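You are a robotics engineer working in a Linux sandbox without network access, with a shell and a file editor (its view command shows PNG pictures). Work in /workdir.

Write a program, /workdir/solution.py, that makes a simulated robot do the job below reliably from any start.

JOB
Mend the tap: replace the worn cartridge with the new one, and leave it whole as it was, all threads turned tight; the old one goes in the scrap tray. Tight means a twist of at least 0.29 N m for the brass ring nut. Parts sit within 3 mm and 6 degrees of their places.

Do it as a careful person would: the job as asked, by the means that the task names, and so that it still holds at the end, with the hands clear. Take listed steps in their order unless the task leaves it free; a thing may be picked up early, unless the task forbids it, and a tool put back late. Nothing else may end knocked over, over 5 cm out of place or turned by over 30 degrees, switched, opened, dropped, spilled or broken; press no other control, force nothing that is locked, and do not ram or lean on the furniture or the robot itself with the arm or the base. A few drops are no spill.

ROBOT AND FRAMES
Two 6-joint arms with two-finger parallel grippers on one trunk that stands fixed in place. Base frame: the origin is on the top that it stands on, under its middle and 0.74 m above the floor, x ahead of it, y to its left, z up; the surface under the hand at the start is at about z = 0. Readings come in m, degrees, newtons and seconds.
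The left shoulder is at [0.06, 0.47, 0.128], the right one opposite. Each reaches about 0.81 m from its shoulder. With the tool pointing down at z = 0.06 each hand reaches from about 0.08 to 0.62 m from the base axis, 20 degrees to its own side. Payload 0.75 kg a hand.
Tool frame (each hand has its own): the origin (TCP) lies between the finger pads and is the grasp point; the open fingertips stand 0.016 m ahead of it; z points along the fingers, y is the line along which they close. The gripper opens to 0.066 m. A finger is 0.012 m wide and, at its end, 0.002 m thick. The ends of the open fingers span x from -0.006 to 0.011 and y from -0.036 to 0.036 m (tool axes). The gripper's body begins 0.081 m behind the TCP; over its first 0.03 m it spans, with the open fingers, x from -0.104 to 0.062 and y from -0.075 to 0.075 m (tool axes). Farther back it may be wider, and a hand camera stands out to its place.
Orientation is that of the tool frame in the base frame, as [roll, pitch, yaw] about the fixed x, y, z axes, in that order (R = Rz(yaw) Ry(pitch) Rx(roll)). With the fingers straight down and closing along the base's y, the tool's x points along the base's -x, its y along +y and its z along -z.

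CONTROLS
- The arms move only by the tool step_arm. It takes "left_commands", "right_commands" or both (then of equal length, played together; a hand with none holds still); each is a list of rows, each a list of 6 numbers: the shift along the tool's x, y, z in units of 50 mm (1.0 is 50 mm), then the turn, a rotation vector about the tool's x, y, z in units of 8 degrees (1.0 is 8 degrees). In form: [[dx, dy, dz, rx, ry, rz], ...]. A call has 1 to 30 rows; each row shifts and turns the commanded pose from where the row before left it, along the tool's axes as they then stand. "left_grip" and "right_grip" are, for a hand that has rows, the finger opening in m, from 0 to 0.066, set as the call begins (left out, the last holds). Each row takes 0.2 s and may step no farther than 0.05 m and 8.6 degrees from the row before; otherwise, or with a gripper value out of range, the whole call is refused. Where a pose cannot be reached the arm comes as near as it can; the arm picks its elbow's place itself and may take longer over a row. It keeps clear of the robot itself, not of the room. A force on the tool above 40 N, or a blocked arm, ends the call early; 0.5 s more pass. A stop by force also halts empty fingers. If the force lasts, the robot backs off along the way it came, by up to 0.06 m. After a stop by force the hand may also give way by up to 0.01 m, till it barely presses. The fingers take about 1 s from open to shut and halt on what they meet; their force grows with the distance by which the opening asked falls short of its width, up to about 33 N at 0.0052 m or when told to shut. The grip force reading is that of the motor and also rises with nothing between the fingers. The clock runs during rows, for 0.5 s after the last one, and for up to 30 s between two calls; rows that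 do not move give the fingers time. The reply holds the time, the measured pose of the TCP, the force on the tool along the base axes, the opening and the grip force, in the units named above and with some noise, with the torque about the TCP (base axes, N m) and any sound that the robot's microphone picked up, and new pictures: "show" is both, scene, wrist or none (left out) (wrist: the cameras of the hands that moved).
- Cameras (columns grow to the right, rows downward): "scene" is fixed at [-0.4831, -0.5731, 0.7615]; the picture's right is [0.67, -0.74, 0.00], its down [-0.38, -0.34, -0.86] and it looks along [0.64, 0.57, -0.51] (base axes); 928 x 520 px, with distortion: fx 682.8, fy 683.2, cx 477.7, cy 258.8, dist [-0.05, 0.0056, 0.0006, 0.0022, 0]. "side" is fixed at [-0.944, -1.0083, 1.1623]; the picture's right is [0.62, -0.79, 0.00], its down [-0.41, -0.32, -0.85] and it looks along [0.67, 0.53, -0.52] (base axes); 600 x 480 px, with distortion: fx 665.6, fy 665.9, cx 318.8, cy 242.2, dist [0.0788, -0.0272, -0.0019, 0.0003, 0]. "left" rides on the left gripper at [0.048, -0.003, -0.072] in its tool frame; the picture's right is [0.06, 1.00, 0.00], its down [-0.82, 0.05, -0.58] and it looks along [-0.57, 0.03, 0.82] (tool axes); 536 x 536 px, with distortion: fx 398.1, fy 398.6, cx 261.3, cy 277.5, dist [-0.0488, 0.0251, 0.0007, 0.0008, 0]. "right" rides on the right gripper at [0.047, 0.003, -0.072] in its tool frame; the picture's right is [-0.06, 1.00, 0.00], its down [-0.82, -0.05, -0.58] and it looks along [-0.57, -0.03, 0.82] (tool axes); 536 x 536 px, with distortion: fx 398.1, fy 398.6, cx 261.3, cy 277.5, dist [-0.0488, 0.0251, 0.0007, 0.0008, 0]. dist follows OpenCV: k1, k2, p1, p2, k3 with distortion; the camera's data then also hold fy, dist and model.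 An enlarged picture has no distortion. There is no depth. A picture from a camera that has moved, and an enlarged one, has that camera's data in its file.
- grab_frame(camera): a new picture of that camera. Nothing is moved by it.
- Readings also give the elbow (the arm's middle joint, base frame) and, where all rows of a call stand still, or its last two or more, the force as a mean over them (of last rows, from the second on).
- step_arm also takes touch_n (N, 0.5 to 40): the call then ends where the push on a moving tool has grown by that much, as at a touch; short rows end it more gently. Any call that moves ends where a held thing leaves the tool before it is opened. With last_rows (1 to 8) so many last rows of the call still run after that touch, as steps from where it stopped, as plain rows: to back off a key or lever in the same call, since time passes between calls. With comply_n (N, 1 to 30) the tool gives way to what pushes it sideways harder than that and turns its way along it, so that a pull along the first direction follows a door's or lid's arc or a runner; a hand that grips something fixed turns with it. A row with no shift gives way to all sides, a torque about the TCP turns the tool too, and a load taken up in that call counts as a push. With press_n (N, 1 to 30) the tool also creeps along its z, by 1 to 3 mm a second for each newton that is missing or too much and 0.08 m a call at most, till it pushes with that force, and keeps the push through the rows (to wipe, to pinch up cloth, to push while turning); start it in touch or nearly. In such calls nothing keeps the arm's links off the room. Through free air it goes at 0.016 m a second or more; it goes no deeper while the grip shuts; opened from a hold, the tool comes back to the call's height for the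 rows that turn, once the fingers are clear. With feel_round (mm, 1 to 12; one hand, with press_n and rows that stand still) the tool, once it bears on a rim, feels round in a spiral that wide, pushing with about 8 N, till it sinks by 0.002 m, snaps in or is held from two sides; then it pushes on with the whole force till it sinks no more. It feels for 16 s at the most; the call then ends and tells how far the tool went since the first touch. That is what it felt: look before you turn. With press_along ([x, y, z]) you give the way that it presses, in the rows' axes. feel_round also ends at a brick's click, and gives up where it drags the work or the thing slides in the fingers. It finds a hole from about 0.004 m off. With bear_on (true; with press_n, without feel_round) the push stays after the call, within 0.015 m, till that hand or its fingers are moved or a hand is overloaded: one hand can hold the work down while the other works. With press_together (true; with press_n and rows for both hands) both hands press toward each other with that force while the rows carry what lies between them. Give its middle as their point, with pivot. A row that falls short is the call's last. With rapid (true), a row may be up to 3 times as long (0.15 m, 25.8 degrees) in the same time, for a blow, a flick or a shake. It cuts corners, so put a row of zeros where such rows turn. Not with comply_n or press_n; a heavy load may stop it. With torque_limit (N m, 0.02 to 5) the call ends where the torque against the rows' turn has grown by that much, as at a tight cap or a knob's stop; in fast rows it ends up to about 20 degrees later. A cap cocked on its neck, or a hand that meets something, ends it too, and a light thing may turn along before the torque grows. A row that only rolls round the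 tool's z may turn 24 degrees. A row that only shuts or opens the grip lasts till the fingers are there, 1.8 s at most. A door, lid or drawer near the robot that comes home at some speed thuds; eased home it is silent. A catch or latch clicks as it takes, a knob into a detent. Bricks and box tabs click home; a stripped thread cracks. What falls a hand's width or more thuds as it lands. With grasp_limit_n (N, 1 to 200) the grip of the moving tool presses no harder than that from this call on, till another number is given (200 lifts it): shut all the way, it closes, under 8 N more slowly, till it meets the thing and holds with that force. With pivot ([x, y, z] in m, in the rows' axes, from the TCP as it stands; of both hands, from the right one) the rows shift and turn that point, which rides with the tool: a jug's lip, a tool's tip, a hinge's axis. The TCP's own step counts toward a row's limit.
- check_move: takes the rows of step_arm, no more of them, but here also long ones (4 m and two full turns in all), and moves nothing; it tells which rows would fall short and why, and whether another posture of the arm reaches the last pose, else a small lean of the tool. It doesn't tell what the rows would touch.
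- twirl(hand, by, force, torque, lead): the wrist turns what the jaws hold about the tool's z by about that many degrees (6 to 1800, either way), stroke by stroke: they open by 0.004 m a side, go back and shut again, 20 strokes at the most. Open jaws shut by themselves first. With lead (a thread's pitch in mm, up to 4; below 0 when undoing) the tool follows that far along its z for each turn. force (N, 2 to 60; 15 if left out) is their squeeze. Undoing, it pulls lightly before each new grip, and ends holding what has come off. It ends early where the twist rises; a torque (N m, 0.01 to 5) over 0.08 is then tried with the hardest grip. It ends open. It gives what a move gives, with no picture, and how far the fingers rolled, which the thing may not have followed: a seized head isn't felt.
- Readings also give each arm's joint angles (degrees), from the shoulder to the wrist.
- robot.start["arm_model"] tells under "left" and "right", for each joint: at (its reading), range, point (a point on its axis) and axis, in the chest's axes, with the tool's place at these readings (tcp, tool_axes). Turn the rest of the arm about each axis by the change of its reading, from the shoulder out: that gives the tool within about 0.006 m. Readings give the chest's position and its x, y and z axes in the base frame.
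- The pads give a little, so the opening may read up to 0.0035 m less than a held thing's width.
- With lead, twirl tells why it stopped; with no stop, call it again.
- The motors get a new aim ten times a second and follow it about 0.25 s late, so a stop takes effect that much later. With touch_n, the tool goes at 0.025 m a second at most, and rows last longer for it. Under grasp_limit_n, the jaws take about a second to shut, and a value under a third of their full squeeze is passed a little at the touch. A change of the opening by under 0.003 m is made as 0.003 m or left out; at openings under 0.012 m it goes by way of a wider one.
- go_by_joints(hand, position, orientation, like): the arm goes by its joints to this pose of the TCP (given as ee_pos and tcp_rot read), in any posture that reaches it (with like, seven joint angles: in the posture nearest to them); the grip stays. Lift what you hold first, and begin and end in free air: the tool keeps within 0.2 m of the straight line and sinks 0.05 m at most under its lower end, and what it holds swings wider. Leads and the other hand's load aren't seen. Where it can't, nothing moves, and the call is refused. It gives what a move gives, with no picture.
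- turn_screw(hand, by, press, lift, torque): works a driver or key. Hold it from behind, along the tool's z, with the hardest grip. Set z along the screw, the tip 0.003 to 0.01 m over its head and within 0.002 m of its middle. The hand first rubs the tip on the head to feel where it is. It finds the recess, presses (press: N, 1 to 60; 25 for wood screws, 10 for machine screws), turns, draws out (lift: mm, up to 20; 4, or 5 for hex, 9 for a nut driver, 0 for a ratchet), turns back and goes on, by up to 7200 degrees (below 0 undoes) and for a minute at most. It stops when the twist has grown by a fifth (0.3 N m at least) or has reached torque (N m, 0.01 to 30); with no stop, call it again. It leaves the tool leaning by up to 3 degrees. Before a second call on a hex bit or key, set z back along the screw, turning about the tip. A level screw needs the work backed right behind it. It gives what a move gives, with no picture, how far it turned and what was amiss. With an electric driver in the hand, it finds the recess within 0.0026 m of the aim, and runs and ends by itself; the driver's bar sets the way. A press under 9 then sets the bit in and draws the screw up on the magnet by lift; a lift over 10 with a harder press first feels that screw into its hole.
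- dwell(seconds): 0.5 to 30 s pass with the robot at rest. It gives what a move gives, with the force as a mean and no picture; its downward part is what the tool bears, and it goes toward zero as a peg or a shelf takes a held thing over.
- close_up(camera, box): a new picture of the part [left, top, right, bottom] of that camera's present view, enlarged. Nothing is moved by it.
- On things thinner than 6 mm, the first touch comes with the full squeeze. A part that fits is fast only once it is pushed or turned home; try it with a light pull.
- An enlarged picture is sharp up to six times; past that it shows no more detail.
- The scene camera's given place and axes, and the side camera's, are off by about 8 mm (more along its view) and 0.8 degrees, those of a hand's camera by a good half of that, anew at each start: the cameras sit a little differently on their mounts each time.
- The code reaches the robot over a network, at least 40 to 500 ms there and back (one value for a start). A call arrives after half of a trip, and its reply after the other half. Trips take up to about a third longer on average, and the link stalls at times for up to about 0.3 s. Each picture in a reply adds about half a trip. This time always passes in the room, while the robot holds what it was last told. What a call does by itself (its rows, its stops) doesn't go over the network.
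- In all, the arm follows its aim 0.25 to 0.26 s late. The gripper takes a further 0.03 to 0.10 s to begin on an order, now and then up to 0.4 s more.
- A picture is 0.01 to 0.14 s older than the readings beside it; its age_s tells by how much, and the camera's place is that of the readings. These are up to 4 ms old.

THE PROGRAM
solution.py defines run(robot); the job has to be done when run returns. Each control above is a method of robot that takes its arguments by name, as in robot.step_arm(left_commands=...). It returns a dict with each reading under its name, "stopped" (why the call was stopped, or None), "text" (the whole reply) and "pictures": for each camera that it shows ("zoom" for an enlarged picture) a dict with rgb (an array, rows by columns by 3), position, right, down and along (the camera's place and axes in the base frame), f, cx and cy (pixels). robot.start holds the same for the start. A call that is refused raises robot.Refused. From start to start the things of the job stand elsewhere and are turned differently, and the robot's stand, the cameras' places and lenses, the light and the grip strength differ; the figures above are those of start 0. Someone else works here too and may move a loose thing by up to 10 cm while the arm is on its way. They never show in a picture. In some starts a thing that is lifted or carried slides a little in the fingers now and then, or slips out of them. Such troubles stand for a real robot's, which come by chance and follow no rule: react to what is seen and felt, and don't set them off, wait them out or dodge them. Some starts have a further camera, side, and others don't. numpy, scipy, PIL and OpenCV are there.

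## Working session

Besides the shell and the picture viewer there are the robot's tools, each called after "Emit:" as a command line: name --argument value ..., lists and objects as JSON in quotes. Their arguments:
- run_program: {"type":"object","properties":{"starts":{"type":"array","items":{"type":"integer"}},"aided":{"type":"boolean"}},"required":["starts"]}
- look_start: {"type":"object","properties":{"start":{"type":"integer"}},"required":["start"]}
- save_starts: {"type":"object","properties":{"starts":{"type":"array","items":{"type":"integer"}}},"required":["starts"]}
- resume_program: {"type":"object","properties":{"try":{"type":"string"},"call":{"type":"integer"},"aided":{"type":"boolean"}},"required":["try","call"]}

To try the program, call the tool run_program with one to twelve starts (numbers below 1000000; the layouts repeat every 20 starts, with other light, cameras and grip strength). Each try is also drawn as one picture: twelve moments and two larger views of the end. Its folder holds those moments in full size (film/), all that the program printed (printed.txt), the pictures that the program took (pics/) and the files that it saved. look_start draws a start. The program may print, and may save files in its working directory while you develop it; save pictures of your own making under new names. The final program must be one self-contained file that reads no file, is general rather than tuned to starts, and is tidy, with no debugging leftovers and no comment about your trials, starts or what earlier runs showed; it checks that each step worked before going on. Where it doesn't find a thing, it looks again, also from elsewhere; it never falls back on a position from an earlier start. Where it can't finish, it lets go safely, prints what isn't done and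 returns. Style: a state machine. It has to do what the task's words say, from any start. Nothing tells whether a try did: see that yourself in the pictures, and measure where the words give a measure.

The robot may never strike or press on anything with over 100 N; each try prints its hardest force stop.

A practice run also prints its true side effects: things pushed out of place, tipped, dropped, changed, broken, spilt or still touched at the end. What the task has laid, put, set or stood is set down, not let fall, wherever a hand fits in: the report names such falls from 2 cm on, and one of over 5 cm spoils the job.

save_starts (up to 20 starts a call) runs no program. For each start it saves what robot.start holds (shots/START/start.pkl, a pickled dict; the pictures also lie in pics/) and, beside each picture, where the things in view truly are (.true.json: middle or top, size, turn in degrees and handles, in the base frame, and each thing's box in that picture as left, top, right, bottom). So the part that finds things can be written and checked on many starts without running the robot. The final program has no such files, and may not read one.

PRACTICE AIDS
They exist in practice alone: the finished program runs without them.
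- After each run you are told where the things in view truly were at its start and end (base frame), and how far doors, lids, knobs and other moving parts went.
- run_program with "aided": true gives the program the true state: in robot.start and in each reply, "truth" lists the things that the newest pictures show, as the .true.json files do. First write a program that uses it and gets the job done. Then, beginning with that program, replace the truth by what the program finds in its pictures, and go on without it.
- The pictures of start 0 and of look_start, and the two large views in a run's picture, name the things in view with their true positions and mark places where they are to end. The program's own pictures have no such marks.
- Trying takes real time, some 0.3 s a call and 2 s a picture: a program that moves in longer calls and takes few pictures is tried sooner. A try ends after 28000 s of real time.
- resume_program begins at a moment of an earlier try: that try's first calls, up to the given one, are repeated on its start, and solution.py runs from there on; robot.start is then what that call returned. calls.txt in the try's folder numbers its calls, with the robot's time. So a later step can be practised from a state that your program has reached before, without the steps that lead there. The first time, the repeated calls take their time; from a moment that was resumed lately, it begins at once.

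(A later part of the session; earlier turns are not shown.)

```bash
cd /workdir; cat src/d_shapes.py src/h_scout.py
```

```text
# ---------------------------------------------------------------- shapes

YAWS = np.arange(24) * 15 * DEG


def drum(radius, bottom, top):
    """Corner points of a cylinder about z."""
    return np.array([radius * toward(yaw) + UP * z for yaw in YAWS[::2] for z in (bottom, top)])


def brick(low, high):
    return grid(*zip(low, high)).astype(float)


def glints(normals, points, eye, up):
    """Whether polished faces with these normals mirror the room rather than the table."""
    sight = unit(eye - points)
    facing = (normals * sight).sum(-1)
    return (facing > 0.05) & (2 * facing * (normals @ up) - sight @ up > -0.15)


class Turned:
    """A part that is round about its z axis, with the origin at its foot; sizes are given in mm.

    `solids` are the cylinders (radius, bottom, top) that it fills; `rims` are its circular outlines and `creases`
    the circles that also show against the part itself, both as (radius, height). It comes to rest at `tilts`
    (degrees about its x), and drops into these rests by itself when it is let go at one of the `tips`.
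    """

    def __init__(self, colour, solids, rims, creases, tilts=(0, 90, 180), tips=(6, 12, 96, 102)):
        self.colour = colour
        self.solids, self.rims, self.creases = (np.array(rows, float) / 1000 for rows in (solids, rims, creases))
        self.radius, self.height = self.solids[:, 0].max(), self.solids[:, 2].max()
        self.middle = UP * self.height / 2
        self.pieces = [drum(*solid) for solid in self.solids if solid[2] - solid[1] > 0.002]
        self.tilts, self.tips = tilts, tips

    @property
    def hull(self):
        return np.concatenate(self.pieces)

    def lowest(self, pose):
        return apply(pose, self.hull)[:, 2].min()

    def resting(self, axes):
        """Its pose with these axes on the table, the middle over the origin."""
        pose = frame(-axes @ self.middle, axes)
        return raised(pose, -self.lowest(pose))

    def rests(self):
        """Axes for the ways in which it comes to rest on the table."""
        return [turn([tilt * DEG, 0, 0]) for tilt in self.tilts]

    def strewn(self, turns, point):
        """Its poses on a surface at the point, with each of these axes and at all headings."""
        return [upright(point, yaw) @ self.resting(axes) for axes in turns for yaw in self.headings(axes)]

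    def releases(self):
        """The poses in which it may be let go, the most upright first."""
        return [self.resting(turn([side * tilt * DEG, 0, 0]))
                for tilt in sorted(self.tilts + self.tips) for side in ((1, -1) if tilt % 180 else (1,))]

    def spins(self, pose):
        """Whether it is the same to the hand from every heading."""
        return lean_of(pose) < 5 * DEG

    def aliases(self, pose):
        """The poses that are the same as this one, with x about level."""
        if self.spins(pose):
            return pose @ nudges(yaw=YAWS)
        return pose @ nudges(yaw=np.arctan2(-pose[2, 0], pose[2, 1]) + np.array([0, 12, -12, 24, -24, 36, -36]) * DEG)

    def perches(self):
        """Axes for the ways in which it may hang on the tap."""
        return [turn([roll * DEG, 0, 0]) for roll in range(0, 51, 10)]

    def headings(self, axes):
        """The yaws that cover how it may be turned when it lies with these axes."""
        return span(0 if self.spins(axes) else 176 * DEG, 8 * DEG / max(np.sin(lean_of(axes)), 0.2))

    def hides(self, points, eye, margin=0.0):
        return np.any([behind_cylinder(points, eye, radius + margin, bottom - margin, top + margin)
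                       for radius, bottom, top in self.solids], axis=0)

    def borders(self, eye, up):
        """The points of its rims that show against the background."""
        edges = sum((circle_edges(eye, radius, height, self.colour) for radius, height in self.rims), NO_EDGES)
        return self.skyline(edges, eye)

    def skyline(self, edges, eye):
        beyond = edges.points + 0.0005 * edges.normals
        return edges.only(~self.hides(beyond + unit(beyond - eye), eye))

    def outline(self, eye, up):
        """The edges that show from the eye; `up` is the way up in its own frame."""
        edges = sum((circle_edges(eye, *crease, ANY) for crease in self.creases), self.borders(eye, up))
        for radius, bottom, top in self.solids:
            if top - bottom > 0.009 and (self.colour != ANY or abs(up[2]) < 0.7):
                edges += self.skyline(flank_edges(eye, radius, bottom + 0.001, top - 0.001, self.colour), eye)
        return edges.only(~self.hides(edges.points, eye, -0.0004))

    def seen_in(self, base, pose):
        """Its outline at a pose, as a model whose own frame is `base`."""
        within = inverse(base) @ pose
        return lambda eye: self.outline(apply(inverse(within), eye), pose[2, :3]).moved(within)


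class Polished(Turned):
    """A chrome part, whose rims show where a face beside them glints."""

    def borders(self, eye, up):
        edges = sum((circle_edges(eye, radius, height, ANY) for radius, height in self.rims), NO_EDGES)
        ends = UP * np.sign(edges.points[:, 2:] - self.height / 2)
        sides = unit(edges.points * [1, 1, 0])
        return edges.only(glints(ends, edges.points, eye, up) | glints(sides, edges.points, eye, up))


class Lever(Polished):
    """A round hub with a flat handle toward -x."""

    HANDLE = frame([-0.0605, 0, 0.025], turn([0, 8 * DEG, 0]))
    HALF = np.array([0.0365, 0.0097, 0.0027])

    def __init__(self, *sizes):
        super().__init__(*sizes, tips=(28, 35, 42, 97, 104))
        self.middle = np.array([-0.025, 0, 0.017])
        self.pieces.append(apply(self.HANDLE, self.HALF * grid(span(1, 0.5), (-1, 1), (-1, 1))))

    def rests(self):
        sides = [turn([side * np.pi / 2, 0, 0]) @ turn(UP * side * 8.5 * DEG) for side in (1, -1)]
        return [np.eye(3), *sides, turn([0, 4 * DEG, 0]) @ turn([np.pi, 0, 0])]

    def perches(self):
        return [turn([0, pitch * DEG, 0]) @ turn([roll * DEG, 0, 0])
                for pitch in range(-24, 37, 12) for roll in (-20, 0, 20)]

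    def headings(self, axes):
        return span(176 * DEG, 8 * DEG)

    def spins(self, pose):
        return False

    def aliases(self, pose):
        return pose[None]

    def borders(self, eye, up):
        hub = super().borders(eye, up)
        hub = hub.only((hub.points[:, 0] > -0.012) | (abs(hub.points[:, 1]) > 0.013) | (hub.points[:, 2] < 0.01))
        eye, up = apply(inverse(self.HANDLE), eye), up @ self.HANDLE[:3, :3]
        handle, (length, across, thick) = NO_EDGES, np.diag(self.HALF)
        for face, side in ((thick, across), (-thick, across), (across, thick), (-across, thick)):
            if glints(unit(face), face, eye, up):
                for edge in (side, -side):
                    handle += line_edges(eye, face + edge - 0.85 * length, face + edge + 0.85 * length, edge, 24, ANY)
                handle += line_edges(eye, face - length - 0.6 * side, face - length + 0.6 * side, -length, 4, ANY)
        return hub + handle.moved(self.HANDLE)


CARTRIDGE = [(17.5, 0, 36), (16.5, 36, 37), (12, 37, 56), (11, 56, 57), (4.8, 57, 75)]
HUB, HUB_RIMS = [(23.8, 0, 24.5), (21, 24.5, 27)], [(21, 27), (23.6, 24.5), (23.6, 0)]
SHAPES = {
    "worn cartridge": Turned(ANY, CARTRIDGE, [(17.4, 1), (17.4, 36), (11.8, 56)], [(4.8, 74)], (0, 90), (6, 12)),
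    "new cartridge": Turned(BLUE, CARTRIDGE, [(17.4, 6), (17.4, 36), (11.8, 56)], [(4.8, 74)], (0, 90), (6, 12)),
    "ring nut": Turned(YELLOW, [(24.2, 0, 19.3), (23.4, 19.3, 20)], [(24.2, 0.5), (24.1, 19.3), (23.4, 20)],
                       [(12.4, 20), (23.4, 20), (21, 0)]),
    "white ring": Turned(PALE, [(20.6, 0, 9)], [(20.6, 0.5), (20.6, 8.5)], [(12.1, 8.7), (12.1, 0.3)], (0, 90),
                         (20, 40)),
    "dome": Polished(ANY, [(27.3, 0, 34), (25.4, 34, 36.6), (21.5, 36.6, 39)], [(21.5, 39), (25.5, 36.6), (27.2, 0)],
                     [(12.7, 39), (25.5, 0)]),
    "lever": Lever(ANY, HUB, HUB_RIMS, [(8.2, 27), (7, 0)]),
    "lever with button": Lever(ANY, HUB + [(10.7, 27, 36)], HUB_RIMS, [(10.7, 27), (10.7, 35.3), (7, 0)]),
    "button": Turned(RED, [(6.9, 0, 6), (10.7, 6, 15.3), (9.5, 15.3, 16)],
                     [(10.7, 7), (10.7, 15.2), (9.5, 16), (6.8, 0.5)], [(6.7, 0), (10.5, 6)], (0, 53, 90, 180)),
}
ROUGHNESS = 0.0004      # how far the parts' true outlines are from these shapes

PLATE = (0.055, 0.062, 0.018)
SPOUT = ((-0.128, -0.019, 0.04), (0, 0.019, 0.085))
COLLAR_TOP, BUTTON_TOP = 0.111, 0.1745
TRAY = (0.065, 0.055, 0.03)
TRAY_FLOOR = 0.004
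LEAFLET = (0.0965, 0.21, 0.265)
LEAFLET_RIDGE = 0.028


def tap_outline(eye):
    """The whole tap's foot plate and button; its spout points toward -x."""
    plate = slab_edges(eye, PLATE, 0.006, PALE)
    hidden = behind_cylinder(plate.points, eye, 0.031, 0.02, 0.14) | behind_box(plate.points, eye, *SPOUT) \
        | behind_cylinder(plate.points, eye, 0.026, 0.14, 0.168) \
        | behind_box(plate.points, eye, (-0.1, -0.015, 0.15), (0, 0.015, 0.177))
    rim = circle_edges(eye, 0.011, BUTTON_TOP, RED)
    return plate.only(~hidden) + rim.only(((eye - rim.points)[:, :2] * rim.points[:, :2]).sum(1) < 5e-5)


def tap_with_spout(eye):
    """The tap's outline with the sides of its spout, which tell how it is turned."""
    return sum((line_edges(eye, [-0.06, side * 0.015, 0.066], [-0.12, side * 0.015, 0.081], [0, side, 0], 24, PALE)
                for side in (-1, 1)), tap_outline(eye))


def tray_outline(eye):
    edges = slab_edges(eye, TRAY, 0.014, YELLOW)
    return edges.only(edges.kinds == YELLOW)


def leaflet_outline(eye):
    """The printed face of the standing leaflet, which looks toward -x."""
    depth, width, height = LEAFLET
    corners = np.array([[-depth, -width, 0], [-depth, width, 0], [LEAFLET_RIDGE, width, height],
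                        [LEAFLET_RIDGE, -width, height]])
    return sum((line_edges(eye, 0.93 * a + 0.07 * b, 0.07 * a + 0.93 * b, a + b - 2 * corners.mean(0), 12, PALE)
                for a, b in zip(corners, np.roll(corners, -1, 0))), NO_EDGES)


# ---------------------------------------------------------------- finding things

def tap_under(view, button, yaws, tilt):
    """Score and pose of a tap whose button shows where that point does, for a view that may be off by `tilt`."""
    eye, top = view.pose[:3, 3], frame(UP * BUTTON_TOP)
    centres = [upright(eye + (button - eye) * depth, yaw) @ inverse(top)
               for yaw in yaws for depth in 1 + span(tilt, 0.07)]
    tilts = span(tilt, 2 * DEG)
    _, pose = search(view, tap_with_spout, centres, top @ nudges(roll=tilts, pitch=tilts) @ inverse(top), 0.005)
    centres = [frame(unit(button - eye) * depth) @ pose for depth in span(0.012, 0.006)]
    tilts = span(2 * DEG, 0.7 * DEG)
    moves = top @ nudges(roll=tilts, pitch=tilts, yaw=span(6 * DEG, 2 * DEG)) @ inverse(top)
    return search(view, tap_with_spout, centres, moves, 0.002)


def find_leaflet(views):
    """The leaflet's pose that agrees best with all views, and its mean score in the best two."""
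    def scores(poses, stride):
        return np.array([sweep(view, outline, poses, stride) for view in views])

    outline = leaflet_outline(np.array([-1.0, 0.0, 0.6]))
    poses = nudges(np.arange(-0.1, 0.8, 0.03), span(0.8, 0.03), yaw=span(100 * DEG, 10 * DEG))
    shifts = span(0.03, 0.0075)
    around = nudges(shifts, shifts, yaw=span(9 * DEG, 1.5 * DEG))
    poses = np.concatenate([pose @ around for pose in poses[np.argsort(-scores(poses, 0.025).sum(0))[:8]]])
    fine = scores(poses, 0.012)
    best = fine.sum(0).argmax()
    return poses[best], np.sort(fine[:, best])[-2:].mean()


def find_part(view, shape, guess, doubt, tilt=0.7 * DEG, rise=0.002):
    """Fit and pose of a part that lies about as guessed, within `doubt` sideways."""
    pose = level = frame(apply(guess, shape.middle))
    outline = shape.seen_in(level, guess)
    if doubt > 0.005:
        yaws = span(0 if shape.spins(guess) else 12 * DEG, 2 * DEG)
        _, pose = search(view, outline, level @ nudges(yaw=yaws), nudges(span(doubt, 0.002), span(doubt, 0.002)), 0.002)
    shifts = span(min(doubt, 0.003), 0.0005)
    _, pose = search(view, outline, [pose], nudges(shifts, shifts, span(2 * rise, 0.001)), 0.0006)
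    spread = spread_of((0.003, 0.003, rise), (tilt, tilt, 3 * DEG))
    fit = Fit(view, outline, at_height(pose, level[2, 3]), spread, pose, roughness=ROUGHNESS)
    return fit, upright(fit.pose[:3, 3], yaw_of(fit.pose)) @ inverse(level) @ guess


def make_out(views, shape, guesses, doubt, depth, tilt):
    """Share and pose of a part that lies like one of the guesses, within `doubt` sideways and `depth` in height.

    Each view proposes poses; those on which all views agree best are refined, by up to twice `tilt`, and fitted.
    """
    def best_of(views, pose, moves, stride):
        level = frame(apply(pose, shape.middle))
        outline, poses = shape.seen_in(level, pose), level @ moves
        outlines = [outline(view.pose[:3, 3] - level[:3, 3]).sparse() for view in views]
        scores = sum(sweep(view, edges, poses, stride, 0.6) * len(edges) ** 0.5 for view, edges in zip(views, outlines))
        return scores.max(), poses[scores.argmax()] @ inverse(level) @ pose

    def leading(scored, count):
        """The best poses, so many of each tilt."""
        tilts = {}
        for _, pose in sorted(scored, key=lambda each: -each[0]):
            tilts.setdefault(round(tilt_of(pose) / (25 * DEG)), []).append(pose)
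        return [pose for poses in tilts.values() for pose in poses[:count]]

    stride, agreed, fitted = min(0.004, shape.radius / 4), [], []
    sideways, near = nudges(span(doubt, stride), span(doubt, stride)), span(stride, stride / 2)
    for view in views:
        for pose in leading((best_of([view], guess, sideways, stride) for guess in guesses), 6):
            sight = apply(pose, shape.middle) - view.pose[:3, 3]
            moves = [frame(sight * rise / sight[2]) @ nudges(near, near) for rise in span(depth, stride / 2)]
            agreed.append(best_of(views, pose, np.concatenate(moves), stride / 2))
    near, tilts = span(0.0015, 0.0015), span(tilt, 4 * DEG)
    for pose in leading(agreed, 4):
        for _ in range(2):
            _, pose = best_of(views, pose, nudges(near, near, near, tilts, tilts, span(4 * DEG, 4 * DEG)), 0.0015)
        fits = [find_part(view, shape, pose, 0.003, 2 * DEG, 0.001)[0] for view in views]
        fitted.append((sum(fit.support for fit in fits), np.mean([fit.share for fit in fits]), pose))
    return max(fitted, key=lambda each: each[0])[1:]


def find_held(view, shape, tool, taken):
    """Share and pose of a held part, and whether it has slid or turned between the pads from its pose `taken`."""
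    pads, fitted = tool @ frame(PAD), []
    for reach, stride, swings in ((0.003, 0.0005, (0,)), (0.012, 0.001, span(28 * DEG, 4 * DEG))):
        shifts, slid = span(reach, stride), len(swings) > 1
        spread = spread_of((0.002, 0.0004, 0.002), np.array([0.3, 2 if slid else 1, 2]) * DEG)
        for swing in nudges(pitch=swings):
            outline = shape.seen_in(pads, pads @ swing @ inverse(pads) @ taken)
            _, start = search(view, outline, [pads], nudges(x=shifts, z=shifts), stride + 0.0001)
            fit = Fit(view, outline, start if slid else pads, spread, start, roughness=ROUGHNESS / 2)
            change = step_of(inverse(pads) @ fit.pose @ swing)
            merit = fit.share - slid * (0.135 + 4 * norm(change[:3]) + 0.1 * norm(change[3:]))
            fitted.append((merit, fit.share, fit.pose @ swing @ inverse(pads) @ taken, slid))
    return max(fitted, key=lambda each: each[0])[1:]


def find_tray(view, guess, doubt):
    """Score and pose of the tray within `doubt` of the guess."""
    shifts = span(doubt, 0.008)
    centres = guess @ nudges(yaw=span(90 * DEG, 9 * DEG))
    _, pose = search(view, tray_outline, centres, nudges(shifts, shifts), 0.008, 0.55)
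    shifts = span(0.008, 0.002)
    return search(view, tray_outline, [pose], nudges(shifts, shifts, yaw=span(9 * DEG, 3 * DEG)), 0.003, 0.55)


# ---------------------------------------------------------------- looking for things

ANY_ROLL = (0, -45, 45, -90, 90)
# The shares of a part's outline that confirm it where it is expected, make a place worth a try, and settle a search.
SEEN, LIKELY, SURE = 0.35, 0.42, 0.58


class Scout:
    """Both arms in their room, and the searches that they make with their cameras."""

    def __init__(self, robot):
        self.robot = robot
        self.arms = [Arm(robot, hand) for hand in ("left", "right")]
        self.room = Room(self.arms)
        self.arm = None         # the one at work
        self.sights = []        # the pictures of the last look round, with arm and joint angles
        self.survey = self.tray = None

    @property
    def tap(self):
        return self.survey.tap

    @staticmethod
    def lookout(arm, swing):
        """A pose high over the arm's own side, swung toward the table's middle."""
        bearing = -np.sign(arm.chain.shoulder[1]) * swing * DEG
        return at_height(hand_down(arm.chain.shoulder + 0.24 * toward(bearing), bearing), SAFE_HEIGHT + 0.01)

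    def park(self, arm):
        home = self.lookout(arm, 0)
        if norm(arm.pose[:3, 3] - home[:3, 3]) > 0.04:
            self.room.travel(arm, home)

    def use(self, arm):
        """Make this the arm at work, with the other one out of its way."""
        for other in self.arms:
            if other is not arm:
                self.park(other)
        self.arm = arm
        return arm

    def nearest(self, point):
        return min(self.arms, key=lambda arm: norm(arm.chain.shoulder - point))

    def in_reach(self, point):
        return 0.11 < norm((self.nearest(point).chain.shoulder - point)[:2]) < 0.7 and point[0] < self.room.wall

    def outlooks(self, arm, point, distance, back, rolls=ANY_ROLL):
        """The tool poses from which the arm can look at the point, the best first."""
        tools = vantages(arm, point, distance, back, rolls)
        return list(self.room.ranked(arm, tools, OPEN, arm.load, need=0.02, back=0))

    def watcher(self, point, distance):
        """Set an arm to look at a point: the one at work, unless the other can do so much better."""
        def fitness(arm):
            return len(self.outlooks(arm, point, distance, 0.04)) * (1 + (arm is self.arm)) + (arm is self.arm)

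        if not len(self.arm.load):
            self.use(max(self.arms, key=fitness))

    def look_at(self, point, distance, back, rolls=ANY_ROLL):
        """A picture of the point by the arm at work, or None if it has no way to see it."""
        arm = self.arm
        tools = self.outlooks(arm, point, distance, back, rolls)
        tools.sort(key=lambda tool: not self.room.sees((tool @ arm.mount)[:3, 3], point))
        tool = next((tool for tool in tools[:4] if self.room.route(arm, tool, OPEN)), None)
        if tool is None:
            return None
        self.room.travel(arm, tool, OPEN)
        view = arm.look()
        view.hide(apply(arm.pose, arm.load))
        return view

    def look_around(self, point):
        """Pictures of the point from up to three sides."""
        self.watcher(point, 0.15)
        sides = ((80, 55, 105, 135), (0, 25, -25), (-80, -55, -105, -135))
        views = [view for view in (self.look_at(point, 0.15, 0.05, rolls) for rolls in sides) if view]
        if len(views) < 2:
            views.append(self.look_at(point, 0.25, 0.05))
        return [view for view in views if view]

    def sweep_table(self):
        for arm in self.arms:
            self.park(arm)
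        self.sights = [(View(self.robot.grab_frame(camera=name)["pictures"][name]), None, None)
                       for name in ("scene", "side") if name in self.robot.start["pictures"]]
        for arm in self.arms:
            for swing in (0, 30, 60, 90):
                self.room.travel(arm, self.lookout(arm, swing), OPEN)
                self.sights.append((arm.look(), arm, arm.q))
            self.park(arm)

    def views(self, fixed=True):
        """The pictures of the last look round, placed by the calibration as it now stands."""
        for view, arm, q in self.sights:
            if arm:
                view.pose = arm.pose_at(q) @ arm.mount
        return [view for view, arm, _ in self.sights if arm or fixed]

    def glimpses(self, spots, fixed=True):
        """Places within reach at which `spots(view)` finds something in the last look round, the likeliest first."""
        points = [point * [1, 1, 0] for view in self.views(fixed)[::-1] for point in spots(view)
                  if self.in_reach(point)]
        places = []
        for point in sorted(points, key=lambda point: -sum(norm(point - other) < 0.05 for other in points)):
            if all(norm(point - place) > 0.08 for place in places):
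                places.append(point)
        return places

    def tiles(self):
        """Places that cover the table round the arms."""
        points = grid((0.25, 0.08, 0.42, -0.08, 0.58), (0, 0.18, -0.18, 0.36, -0.36, 0.54, -0.54), (0.0,))
        return [point for point in points if self.in_reach(point) and self.room.distances(point + UP * 0.2) > 0]

    @staticmethod
    def trays(view):
        return view.blobs(view.coloured(YELLOW), 0.015, 0.11)

    def seek_tray(self):
        """Look for the tray where it last was, then where its colour shows in a new look round, then all over."""
        def leads():
            if self.tray is not None:
                yield from ((self.tray[:3, 3], rolls) for rolls in ((0, -45, 45), (90, 60), (-90, -60)))
            self.sweep_table()
            yield from ((point, ANY_ROLL) for point in self.glimpses(self.trays)[:4] + self.tiles())

        for point, rolls in leads():
            self.watcher(point, 0.25)
            view = self.look_at(point, 0.25, 0.02, rolls)
            if view:
                score, tray = find_tray(view, upright(point), 0.12)
                if score > 0.55:
                    self.tray = tray
                    self.room.set_tray(tray)
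                    return
        raise Trouble("the scrap tray is not found")

    def strays_near(self, point, shape):
        """The places round a point where something unknown of the shape's size lies, the nearest first."""
        self.watcher(point, 0.24)
        view = self.look_at(point, 0.24, 0.04)
        spots = [spot * [1, 1, 0] for spot in (self.room.strays(view, shape) if view else [point])]
        return sorted((spot for spot in spots if norm(spot - point) < 0.17 and self.in_reach(spot)),
                      key=lambda spot: norm(spot - point))[:3]

    def leads(self, part):
        """Where a part may be, as (point, poses there, doubt, depth, tilt), the likeliest first.

        These are: at and round its last place, wherever a new look round shows something, on the tap, in the tray,
        on the tap's plate, propped aslant at the places tried, and at last all over the table.
        """
        shape, tried = part.shape, []
        doubt = max(0.018, 0.45 * shape.height) + norm(shape.middle[:2])

        def lying(spot):
            return spot + UP * 0.015, shape.strewn(shape.rests(), spot), doubt, 0.014, 0

        def on_table(points):
            for point in points:
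                for spot in self.strays_near(point, shape):
                    if all(norm(spot - other) > 0.02 for other in tried):
                        tried.append(spot)
                        yield lying(spot)

        if part.pose is not None:
            last = apply(part.pose, shape.middle) * [1, 1, 0]
            if shape.lowest(part.pose) < 0.01:
                yield lying(last)
            yield from on_table([last])
        self.sweep_table()
        yield from on_table(self.glimpses(lambda view: self.room.strays(view, shape), fixed=False)[:5])
        top = self.tap[:3, 3] + UP * (part.seat + shape.height / 2 + 0.012)
        perches = [frame(top - apply(pose, UP * shape.height / 2)) @ pose for pose in shape.strewn(shape.perches(), 0)]
        yield top, perches, 0.02, 0.02, 4 * DEG
        shelves = [(self.tray[:3, 3] + UP * TRAY_FLOOR, 0.05), (self.tap[:3, 3] + UP * (part.seat + 0.007), 0.025)]
        shelves += [(corner, 0.035) for corner in apply(self.tap, grid((-0.04, 0.04), (-0.04, 0.04), PLATE[2:]))]
        for point, reach in shelves:
            yield point + UP * 0.01, shape.strewn(shape.rests(), point), reach, 0.02, 0
        for spot in tried[:3]:
            yield spot + UP * 0.02, shape.strewn(shape.rests(), spot + UP * 0.008), doubt, 0.02, 12 * DEG
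        yield from on_table(self.tiles())

    def seek(self, part):
        """Find a part, wherever and however it lies; returns its pose. A doubtful place is offered only once."""
        def middle(pose):
            return apply(pose, part.shape.middle)

        self.room.solids.pop(part.name, None)
        doubtful = []
        for point, *guesses in self.leads(part):
            views = self.look_around(point)
            share, pose = make_out(views, part.shape, *guesses) if views else (0.0, None)
            if share > SURE:
                return pose
            if share > LIKELY and all(norm(middle(pose) - middle(other)) > 0.02 for other in part.guesses):
                doubtful.append((share, pose))
        if not doubtful:
            raise Trouble(f"the {part.name} is not found")
        part.guesses.append(max(doubtful, key=lambda each: each[0])[1])
        return part.guesses[-1]
```

```bash
cd /workdir; cat src/a_geo.py src/c_arm.py
```

```text
"""Mend the tap: strip it, scrap the worn cartridge, fit the new one and build it up again.

Each arm is calibrated against the tap with its hand camera. Things are located by fitting their outlines to the
pictures, contacts are made by feel, and a state machine (`Mender`) strings the steps together.
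"""

from collections import Counter
from contextlib import suppress
from functools import lru_cache
from itertools import islice
from typing import NamedTuple

import cv2
import numpy as np
from scipy.optimize import least_squares
from scipy.spatial import ConvexHull
from scipy.spatial.transform import Rotation

DEG = np.pi / 180
UP = np.array([0.0, 0.0, 1.0])


class Trouble(Exception):
    """A step did not work."""


# ---------------------------------------------------------------- poses (4 x 4 matrices)

def unit(v):
    return v / (np.linalg.norm(v, axis=-1, keepdims=True) + 1e-15)


def norm(v):
    return float(np.linalg.norm(v))


def turn(rotvec):
    return Rotation.from_rotvec(rotvec).as_matrix()


def turn_of(matrix):
    return Rotation.from_matrix(matrix).as_rotvec()


def wrap(angle):
    return (angle + np.pi) % (2 * np.pi) - np.pi


def frame(position=(0, 0, 0), axes=None):
    pose = np.eye(4)
    pose[:3, 3] = position
    if axes is not None:
        pose[:3, :3] = axes
    return pose


def inverse(pose):
    return frame(-pose[:3, :3].T @ pose[:3, 3], pose[:3, :3].T)


def apply(pose, points):
    return np.asarray(points) @ pose[:3, :3].T + pose[:3, 3]


def nudge(step):
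    """The pose of a shift step[:3] and a rotation vector step[3:]."""
    return frame(step[:3], turn(step[3:]))


def step_of(pose):
    return np.r_[pose[:3, 3], turn_of(pose[:3, :3])]


def raised(pose, height):
    return frame(UP * height) @ pose


def backed(tool, distance):
    return tool @ frame(-UP * distance)


def at_height(pose, height):
    return raised(pose, height - pose[2, 3])


def upright(position, yaw=0.0):
    return frame(position, turn(UP * yaw))


def yaw_of(pose):
    return np.arctan2(pose[1, 0], pose[0, 0])


def apart(one, other):
    """The level distance between two poses."""
    return norm(one[:2, 3] - other[:2, 3])


def hand_down(position, heading, lean=0.0):
    """Tool pose with the camera looking toward `heading`, the fingers leaning that way by `lean`."""
    return frame(position, turn(UP * heading) @ turn([0, np.pi - lean, 0]))


def heading_of(tool):
    return np.arctan2(-tool[0, 1], tool[1, 1])


def toward(heading):
    return np.array([np.cos(heading), np.sin(heading), 0.0])


def lean_of(pose):
    return np.arccos(min(1.0, abs(pose[2, 2])))


def tilt_of(pose):
    return np.arccos(np.clip(pose[2, 2], -1, 1))


def between(start, end, share):
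    swing = turn_of(end[:3, :3] @ start[:3, :3].T)
    return frame(start[:3, 3] + share * (end[:3, 3] - start[:3, 3]), turn(swing * share) @ start[:3, :3])


def rigid(matrix):
    left, _, right = np.linalg.svd(matrix)
    return left @ right


def jacobian(function, point, steps):
    base = function(point)
    return np.array([(function(point + step) - base) / norm(step) for step in np.diag(steps)]).T


def grid(*ranges):
    return np.stack(np.meshgrid(*ranges, indexing="ij"), -1).reshape(-1, len(ranges))


def span(reach, stride):
    """Evenly spaced values from -reach to reach, with 0 among them."""
    count = int(np.ceil(reach / stride - 1e-6))
    return np.linspace(-reach, reach, 2 * count + 1)


def nudges(x=(0,), y=(0,), z=(0,), roll=(0,), pitch=(0,), yaw=(0,)):
    """The poses of all combinations of the given shifts and turns."""
    steps = grid(x, y, z, roll, pitch, yaw).astype(float)
    poses = np.tile(np.eye(4), (len(steps), 1, 1))
    poses[:, :3, 3], poses[:, :3, :3] = steps[:, :3], turn(steps[:, 3:])
    return poses


def spread_of(shift, angle):
    """The covariance of a nudge."""
    return np.diag(np.r_[np.broadcast_to(shift, 3), np.broadcast_to(angle, 3)] ** 2)


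# ---------------------------------------------------------------- arms

JOINTS = [0, 1, 3, 4, 5, 6]
STICTION = np.array([0.10, 0.58, 0.38, 0.15, 0.22, 0.12]) * DEG   # half width of each joint's dead band
STIFFNESS = np.array([100.0, 250.0, 280.0, 150.0, 250.0, 10.6])   # N m / rad
LINK_MASSES = (0.8, 0.65, 0.7)
OPEN = 0.066
STILL = [0.0] * 6
NO_POINTS = np.zeros((0, 3))

# Spread of what is calibrated per arm: six joint offsets and three joint compliances.
ARM_SPREAD = np.r_[np.array([1, 2, 3, 3, 3, 7]) * DEG, np.array([0.3, 0.6, 1.5]) * DEG]

# Points on the fingers' rail, the camera's bracket and the wrist, in the tool frame.
HAND_BODY = np.r_[grid(span(0.035, 0.035), span(0.078, 0.02), (-0.075, -0.13)),
                  grid(np.linspace(-0.115, 0.065, 10), span(0.03, 0.03), (-0.068, -0.15)),
                  grid((0.04, 0.065), span(0.03, 0.03), (-0.058,)), grid((-0.04, 0.04), (-0.04, 0.04), (-0.2,))]


def rows_through(poses):
    """The command rows that lead from pose to pose."""
    return [(step_of(inverse(a) @ b) / np.repeat([0.05, 8 * DEG], 3)).tolist() for a, b in zip(poses, poses[1:])]


class Chain:
    """Kinematics of one arm."""

    def __init__(self, start, hand):
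        model = start["arm_model"][hand]
        chest = frame(start["chest position"], rigid(np.array(start["chest axes"]).T))
        self.home = np.array(model["at"])[JOINTS] * DEG
        self.limits = np.array(model["range"])[JOINTS] * DEG
        self.points = apply(chest, np.array(model["point"])[JOINTS])
        self.axes = unit(np.array(model["axis"])[JOINTS] @ chest[:3, :3].T)
        self.tool = chest @ frame(model["tcp"], rigid(np.array(model["tool_axes"]).T))
        self.sense = -np.sign(self.axes[0, 2])      # the two arms are mirror images
        self.shoulder = self.points[1]
        self.hand_length = norm(self.tool[:3, 3] - self.points[4])
        self.length = norm(self.points[2] - self.points[1]) + norm(self.points[4] - self.points[2])

    def links(self, q):
        pose, points, axes = np.eye(4), [], []
        for point, axis, swing in zip(self.points, self.axes, turn(self.axes * (q - self.home)[:, None])):
            points.append(apply(pose, point))
            axes.append(pose[:3, :3] @ axis)
            pose = pose @ frame(point - swing @ point, swing)
        return pose @ self.tool, np.array(points), np.array(axes)

    def pose(self, q):
        return self.links(q)[0]

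    def rates(self, q):
        pose, points, axes = self.links(q)
        return np.r_[np.cross(axes, pose[:3, 3] - points).T, axes.T]

    def joints(self, target, q):
        for _ in range(30):
            pose = self.pose(q)
            miss = np.r_[target[:3, 3] - pose[:3, 3], turn_of(target[:3, :3] @ pose[:3, :3].T)]
            if norm(miss) < 1e-5:
                break
            rates = self.rates(q)
            step = np.linalg.solve(rates.T @ rates + 1e-5 * np.eye(6), rates.T @ miss)
            q = q + step / max(1.0, norm(step) / 0.4)
        return q

    def weight(self, q):
        """Gravity's torque on each joint."""
        pose, points, axes = self.links(q)
        middles = (0.3 * points[1] + 0.7 * points[2], (points[2] + points[4]) / 2, (points[4] + pose[:3, 3]) / 2)
        torque = np.zeros(6)
        for last, mass, middle in zip((1, 2, 4), LINK_MASSES, middles):
            share = (axes * np.cross(middle - points, -9.81 * mass * UP)).sum(1)
            torque[:last + 1] += share[:last + 1]
        return torque

    def wrist(self, tool):
        """Where the wrist is, from the shoulder."""
        return tool[:3, 3] - self.hand_length * tool[:3, 2] - self.shoulder

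    def stretch(self, tool):
        return norm(self.wrist(tool)) / self.length

    def bearing(self, point):
        return np.arctan2(point[1] - self.shoulder[1], point[0] - self.shoulder[0])

    def roll(self, tool):
        """About the angle of the last joint."""
        return wrap(heading_of(tool) - self.bearing(tool[:3, 3]))

    def posture(self, tool):
        """Rough joint angles for the pose, with the elbow up."""
        return np.array([-self.sense * self.bearing(tool[:3, 3]), 0.3, 1.3, 0, 1.5, self.sense * self.roll(tool)])

    def forearm(self, tool):
        """Points under the forearm."""
        wrist = self.wrist(tool)
        bend = self.length / 2 * np.sqrt(max(1 - self.stretch(tool) ** 2, 0))
        elbow = wrist / 2 + bend * unit(UP - unit(wrist) * unit(wrist)[2])
        return self.shoulder - 0.04 * UP + np.linspace(wrist, elbow, 10)

    def drawn_in(self, tool, stretch=0.95):
        """The pose, shifted level toward the shoulder until the arm is stretched no more than that."""
        wrist = self.wrist(tool)
        excess = norm(wrist[:2]) - np.sqrt(max((stretch * self.length) ** 2 - wrist[2] ** 2, 0.04))
        return frame(-unit(wrist * [1, 1, 0]) * max(excess, 0)) @ tool

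    def course(self, stops, stride):
        """Poses from stop to stop, swinging round the shoulder and rolling the way that the last joint can."""
        def split(tool):
            bearing, roll = self.bearing(tool[:3, 3]), self.roll(tool)
            return np.array([bearing, roll]), inverse(upright(self.shoulder, bearing)) @ tool @ upright(0, roll)

        poses = []
        for (first, start), (last, end) in zip(map(split, stops), map(split, stops[1:])):
            gap, (swing, spin) = step_of(inverse(start) @ end), last - first
            length = np.hypot(norm(gap[:3]), swing * max(start[0, 3], end[0, 3]))
            count = int(max(length / stride, (norm(gap[3:]) + abs(swing + spin)) / (7.5 * DEG))) + 1
            for share in np.arange(1, count + 1) / count:
                bearing, roll = first + share * (last - first)
                poses.append(upright(self.shoulder, bearing) @ between(start, end, share) @ upright(0, -roll))
        return poses


class Arm:
    """One arm with its camera, driven in the true frame: its readings are corrected by the calibration."""

    def __init__(self, robot, hand):
        self.robot, self.hand = robot, hand
        self.chain = Chain(robot.start, hand)
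        self.errors = np.zeros(len(ARM_SPREAD))
        self.heard, self.drag = "", None
        self.load = NO_POINTS       # corner points of what it holds, in the tool frame
        self.read(robot.start)
        self.mount = inverse(self.reading) @ View(robot.start["pictures"][hand]).pose
        self.found_mount = None
        self.aim = self.q.copy()
        self.droop = np.zeros(6)

    def read(self, reply):
        angles = np.array(reply[self.hand + "_tcp_rot"]) * DEG
        self.reading = frame(reply[self.hand + "_ee_pos"], Rotation.from_euler("xyz", angles).as_matrix())
        self.q = self.chain.joints(self.reading, np.array(reply[self.hand + "_joint angles"])[JOINTS] * DEG)
        self.width = reply[self.hand + "_width"]
        self.force = reply.get(self.hand + "_mean force", reply[self.hand + "_ft_force"])[2]
        self.twist = reply[self.hand + "_torque"][2]
        self.heard += "".join(line for line in reply["text"].splitlines() if line.startswith("heard"))
        return reply

    def look(self):
        view = View(self.robot.grab_frame(camera=self.hand)["pictures"][self.hand])
        if self.found_mount is None:
            view.pose = self.mount
            self.found_mount = find_mount(view, np.eye(4), self.width)
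            if self.found_mount is not None:
                self.mount = self.found_mount
        view.pose = self.pose @ self.mount
        hide_fingers(view, self.mount, self.width)
        return view

    @staticmethod
    def bend(errors, weight):
        return errors[:6] + np.r_[0, errors[6], errors[7], 0, errors[8], 0] * weight

    def pose_at(self, q):
        return self.chain.pose(q + self.bend(self.errors, self.chain.weight(q)))

    @property
    def pose(self):
        return self.pose_at(self.q)

    def joints_for(self, target, near):
        bend = self.bend(self.errors, self.chain.weight(near))
        true = self.chain.joints(target, near + bend)
        for _ in range(2):
            bend = self.bend(self.errors, self.chain.weight(true - bend))
        return true - bend

    def reaches(self, tool):
        if self.chain.stretch(tool) > 0.97 or norm(self.chain.wrist(tool)[:2]) < 0.16:
            return False
        q = self.joints_for(tool, self.chain.posture(tool))
        return (abs(q - self.chain.limits.mean(1)) < np.diff(self.chain.limits).ravel() / 2 - 4 * DEG).all() \
            and abs(q[3]) < 70 * DEG and q[4] > 15 * DEG and self.folds(q)

    def folds(self, q):
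        """Whether the arm stays clear of itself; where the hand comes close to the base, the robot is asked."""
        body = apply(self.chain.pose(q), HAND_BODY) - self.chain.shoulder
        if q[2] < 135 * DEG or np.linalg.norm(body[:, :2], axis=1).min() > 0.115:
            return True
        poses = [self.chain.pose(each) for each in np.linspace(self.aim, q + np.eye(6)[2] * 1.5 * DEG, 7)]
        try:
            return "short" not in self.robot.check_move(**{self.hand + "_commands": rows_through(poses)})["text"]
        except self.robot.Refused:
            return False

    def neutral(self, q):
        """The aim at which no joint at q strains against its friction."""
        return q - self.chain.weight(q) * np.array([0, 0.18, 0.17, 0, 0, 0]) * DEG + self.droop

    def send(self, aims, grip=None, hold=0, **options):
        """Play joint aims as rows; says whether a torque limit ended them early."""
        rows, last, short = [], self.chain.pose(self.aim), False
        for aim in aims:
            goal = self.chain.pose(aim)
            step = step_of(inverse(last) @ goal)
            count = int(max(norm(step[:3]) / 0.048, norm(step[3:]) / (8.4 * DEG))) + 1
            rows += rows_through([between(last, goal, i / count) for i in range(count + 1)])
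            last = goal
        rows += [STILL] * hold
        if grip is not None:
            options[self.hand + "_grip"] = float(grip)
        for first in range(0, len(rows), 30):
            options[self.hand + "_commands"] = rows[first:first + 30]
            try:
                reply = self.read(self.robot.step_arm(**options))
            except self.robot.Refused as refusal:
                raise Trouble(f"a move of the {self.hand} arm was refused: {refusal}") from None
            if reply["stopped"]:
                self.forget_aim()
                if "torque_limit" in options:
                    return True
                raise Trouble(f"the {self.hand} arm was stopped: {reply['stopped']}")
            short = short or "out of reach" in reply["text"]
        if short:
            self.forget_aim()
        elif len(aims):
            self.aim = aims[-1]
        return False

    def forget_aim(self):
        self.droop = np.zeros(6)
        self.aim = self.neutral(self.q)

    def move(self, *targets, stride=0.025, force=None, hold=1, **options):
        """Drive through the targets, leading each joint by its dead band.

        `force` is an upward force that the hand bears in a contact; the joints are aimed so that it does not bend
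        the arm off its course. In free air, how far each joint droops is learnt instead.
        """
        start, q, side, aims = self.q, self.q, np.zeros(6), []
        for pose in self.chain.course([self.pose, *targets], stride):
            before, q = q, self.joints_for(pose, q)
            side = np.clip(side + (q - before) / (0.12 * DEG), -1, 1)
            aims.append(self.neutral(q) + side * STICTION - (force or 0) * self.chain.rates(q)[2] / STIFFNESS)
        self.send(aims, hold=hold, **options)
        if force is not None:
            return
        self.drag, lag = None, self.aim - self.neutral(self.q)
        if abs(lag).max() > 4 * DEG:
            self.forget_aim()
        else:
            moved = (abs(self.q - start) > 0.15 * DEG) & (abs(side) > 0.9)
            self.droop += np.where(moved, 0.6 * (lag - side * STICTION), lag - np.clip(lag, -STICTION, STICTION))

    def settle(self, target, within=0.0006, ahead=0.0):
        """Correct, in free air, until the point `ahead` of the TCP is where it is at the target, or at last nearly."""
        for slack in [0.0] * 7 + [0.001, 0.001, 0.002, 0.003, 0.004, 0.004]:
            pose = self.pose
            gap = apply(pose, UP * ahead) - apply(target, UP * ahead)
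            angle = norm(turn_of(target[:3, :3] @ pose[:3, :3].T))
            if max(norm(gap[:2]), abs(gap[2]) - 0.0005) < within + slack and (slack or angle < 0.6 * DEG):
                return
            self.move(target, stride=0.01)
        raise Trouble(f"the {self.hand} hand does not get to its place")

    def push(self, target, limit, sound=None, stride=0.003):
        """Feel straight up or down to the target; ends early at the sound, or held up by `limit` newtons.

        The first step down after free air tells how much of the force reading is the joints' own drag.
        Returns the distance left.
        """
        def left():
            return way * (target[2, 3] - self.pose[2, 3])

        way = np.sign(target[2, 3] - self.pose[2, 3])
        effort = 0.0 if self.drag is None else max(-way * self.force - self.drag - 4, 0.0)
        for _ in range(int(2 * left() / stride) + 30):
            before = left()
            if before < 0.0006 or sound and sound in self.heard:
                break
            self.move(raised(target, -way * max(before - stride, -0.001)), force=-way * effort, hold=2)
            if self.drag is None:
                self.drag = min(self.force, 8.0) if way < 0 else 3.0
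            resistance, stalled = max(-way * self.force - self.drag, 0.0), before - left() < 0.2 * stride
            if stalled and (resistance >= limit or effort >= limit + 4) or resistance > limit + 9:
                break
            effort = min(max(resistance, effort + 1.0 if stalled else 0.0), effort + 2.5)
        return left()

    def ease(self, target):
        """Take the strain off what the hand bears on, at its present height, and line up with the target."""
        for _ in range(2):
            self.move(at_height(target, self.pose[2, 3]), force=0.0)
        self.relax()

    def relax(self):
        self.send([self.neutral(self.q)])

    def spin(self, angle, pace, **options):
        """Turn the last joint, anticlockwise from above, by `pace` a row; says whether a torque limit ended it."""
        count, whole = int(np.ceil(abs(angle) / pace)), np.eye(6)[5] * self.chain.sense * angle
        return self.send([self.aim + whole * (i + 1) / count for i in range(count)], **options)

    def grip(self, opening):
        self.send([], grip=opening, hold=5)
```

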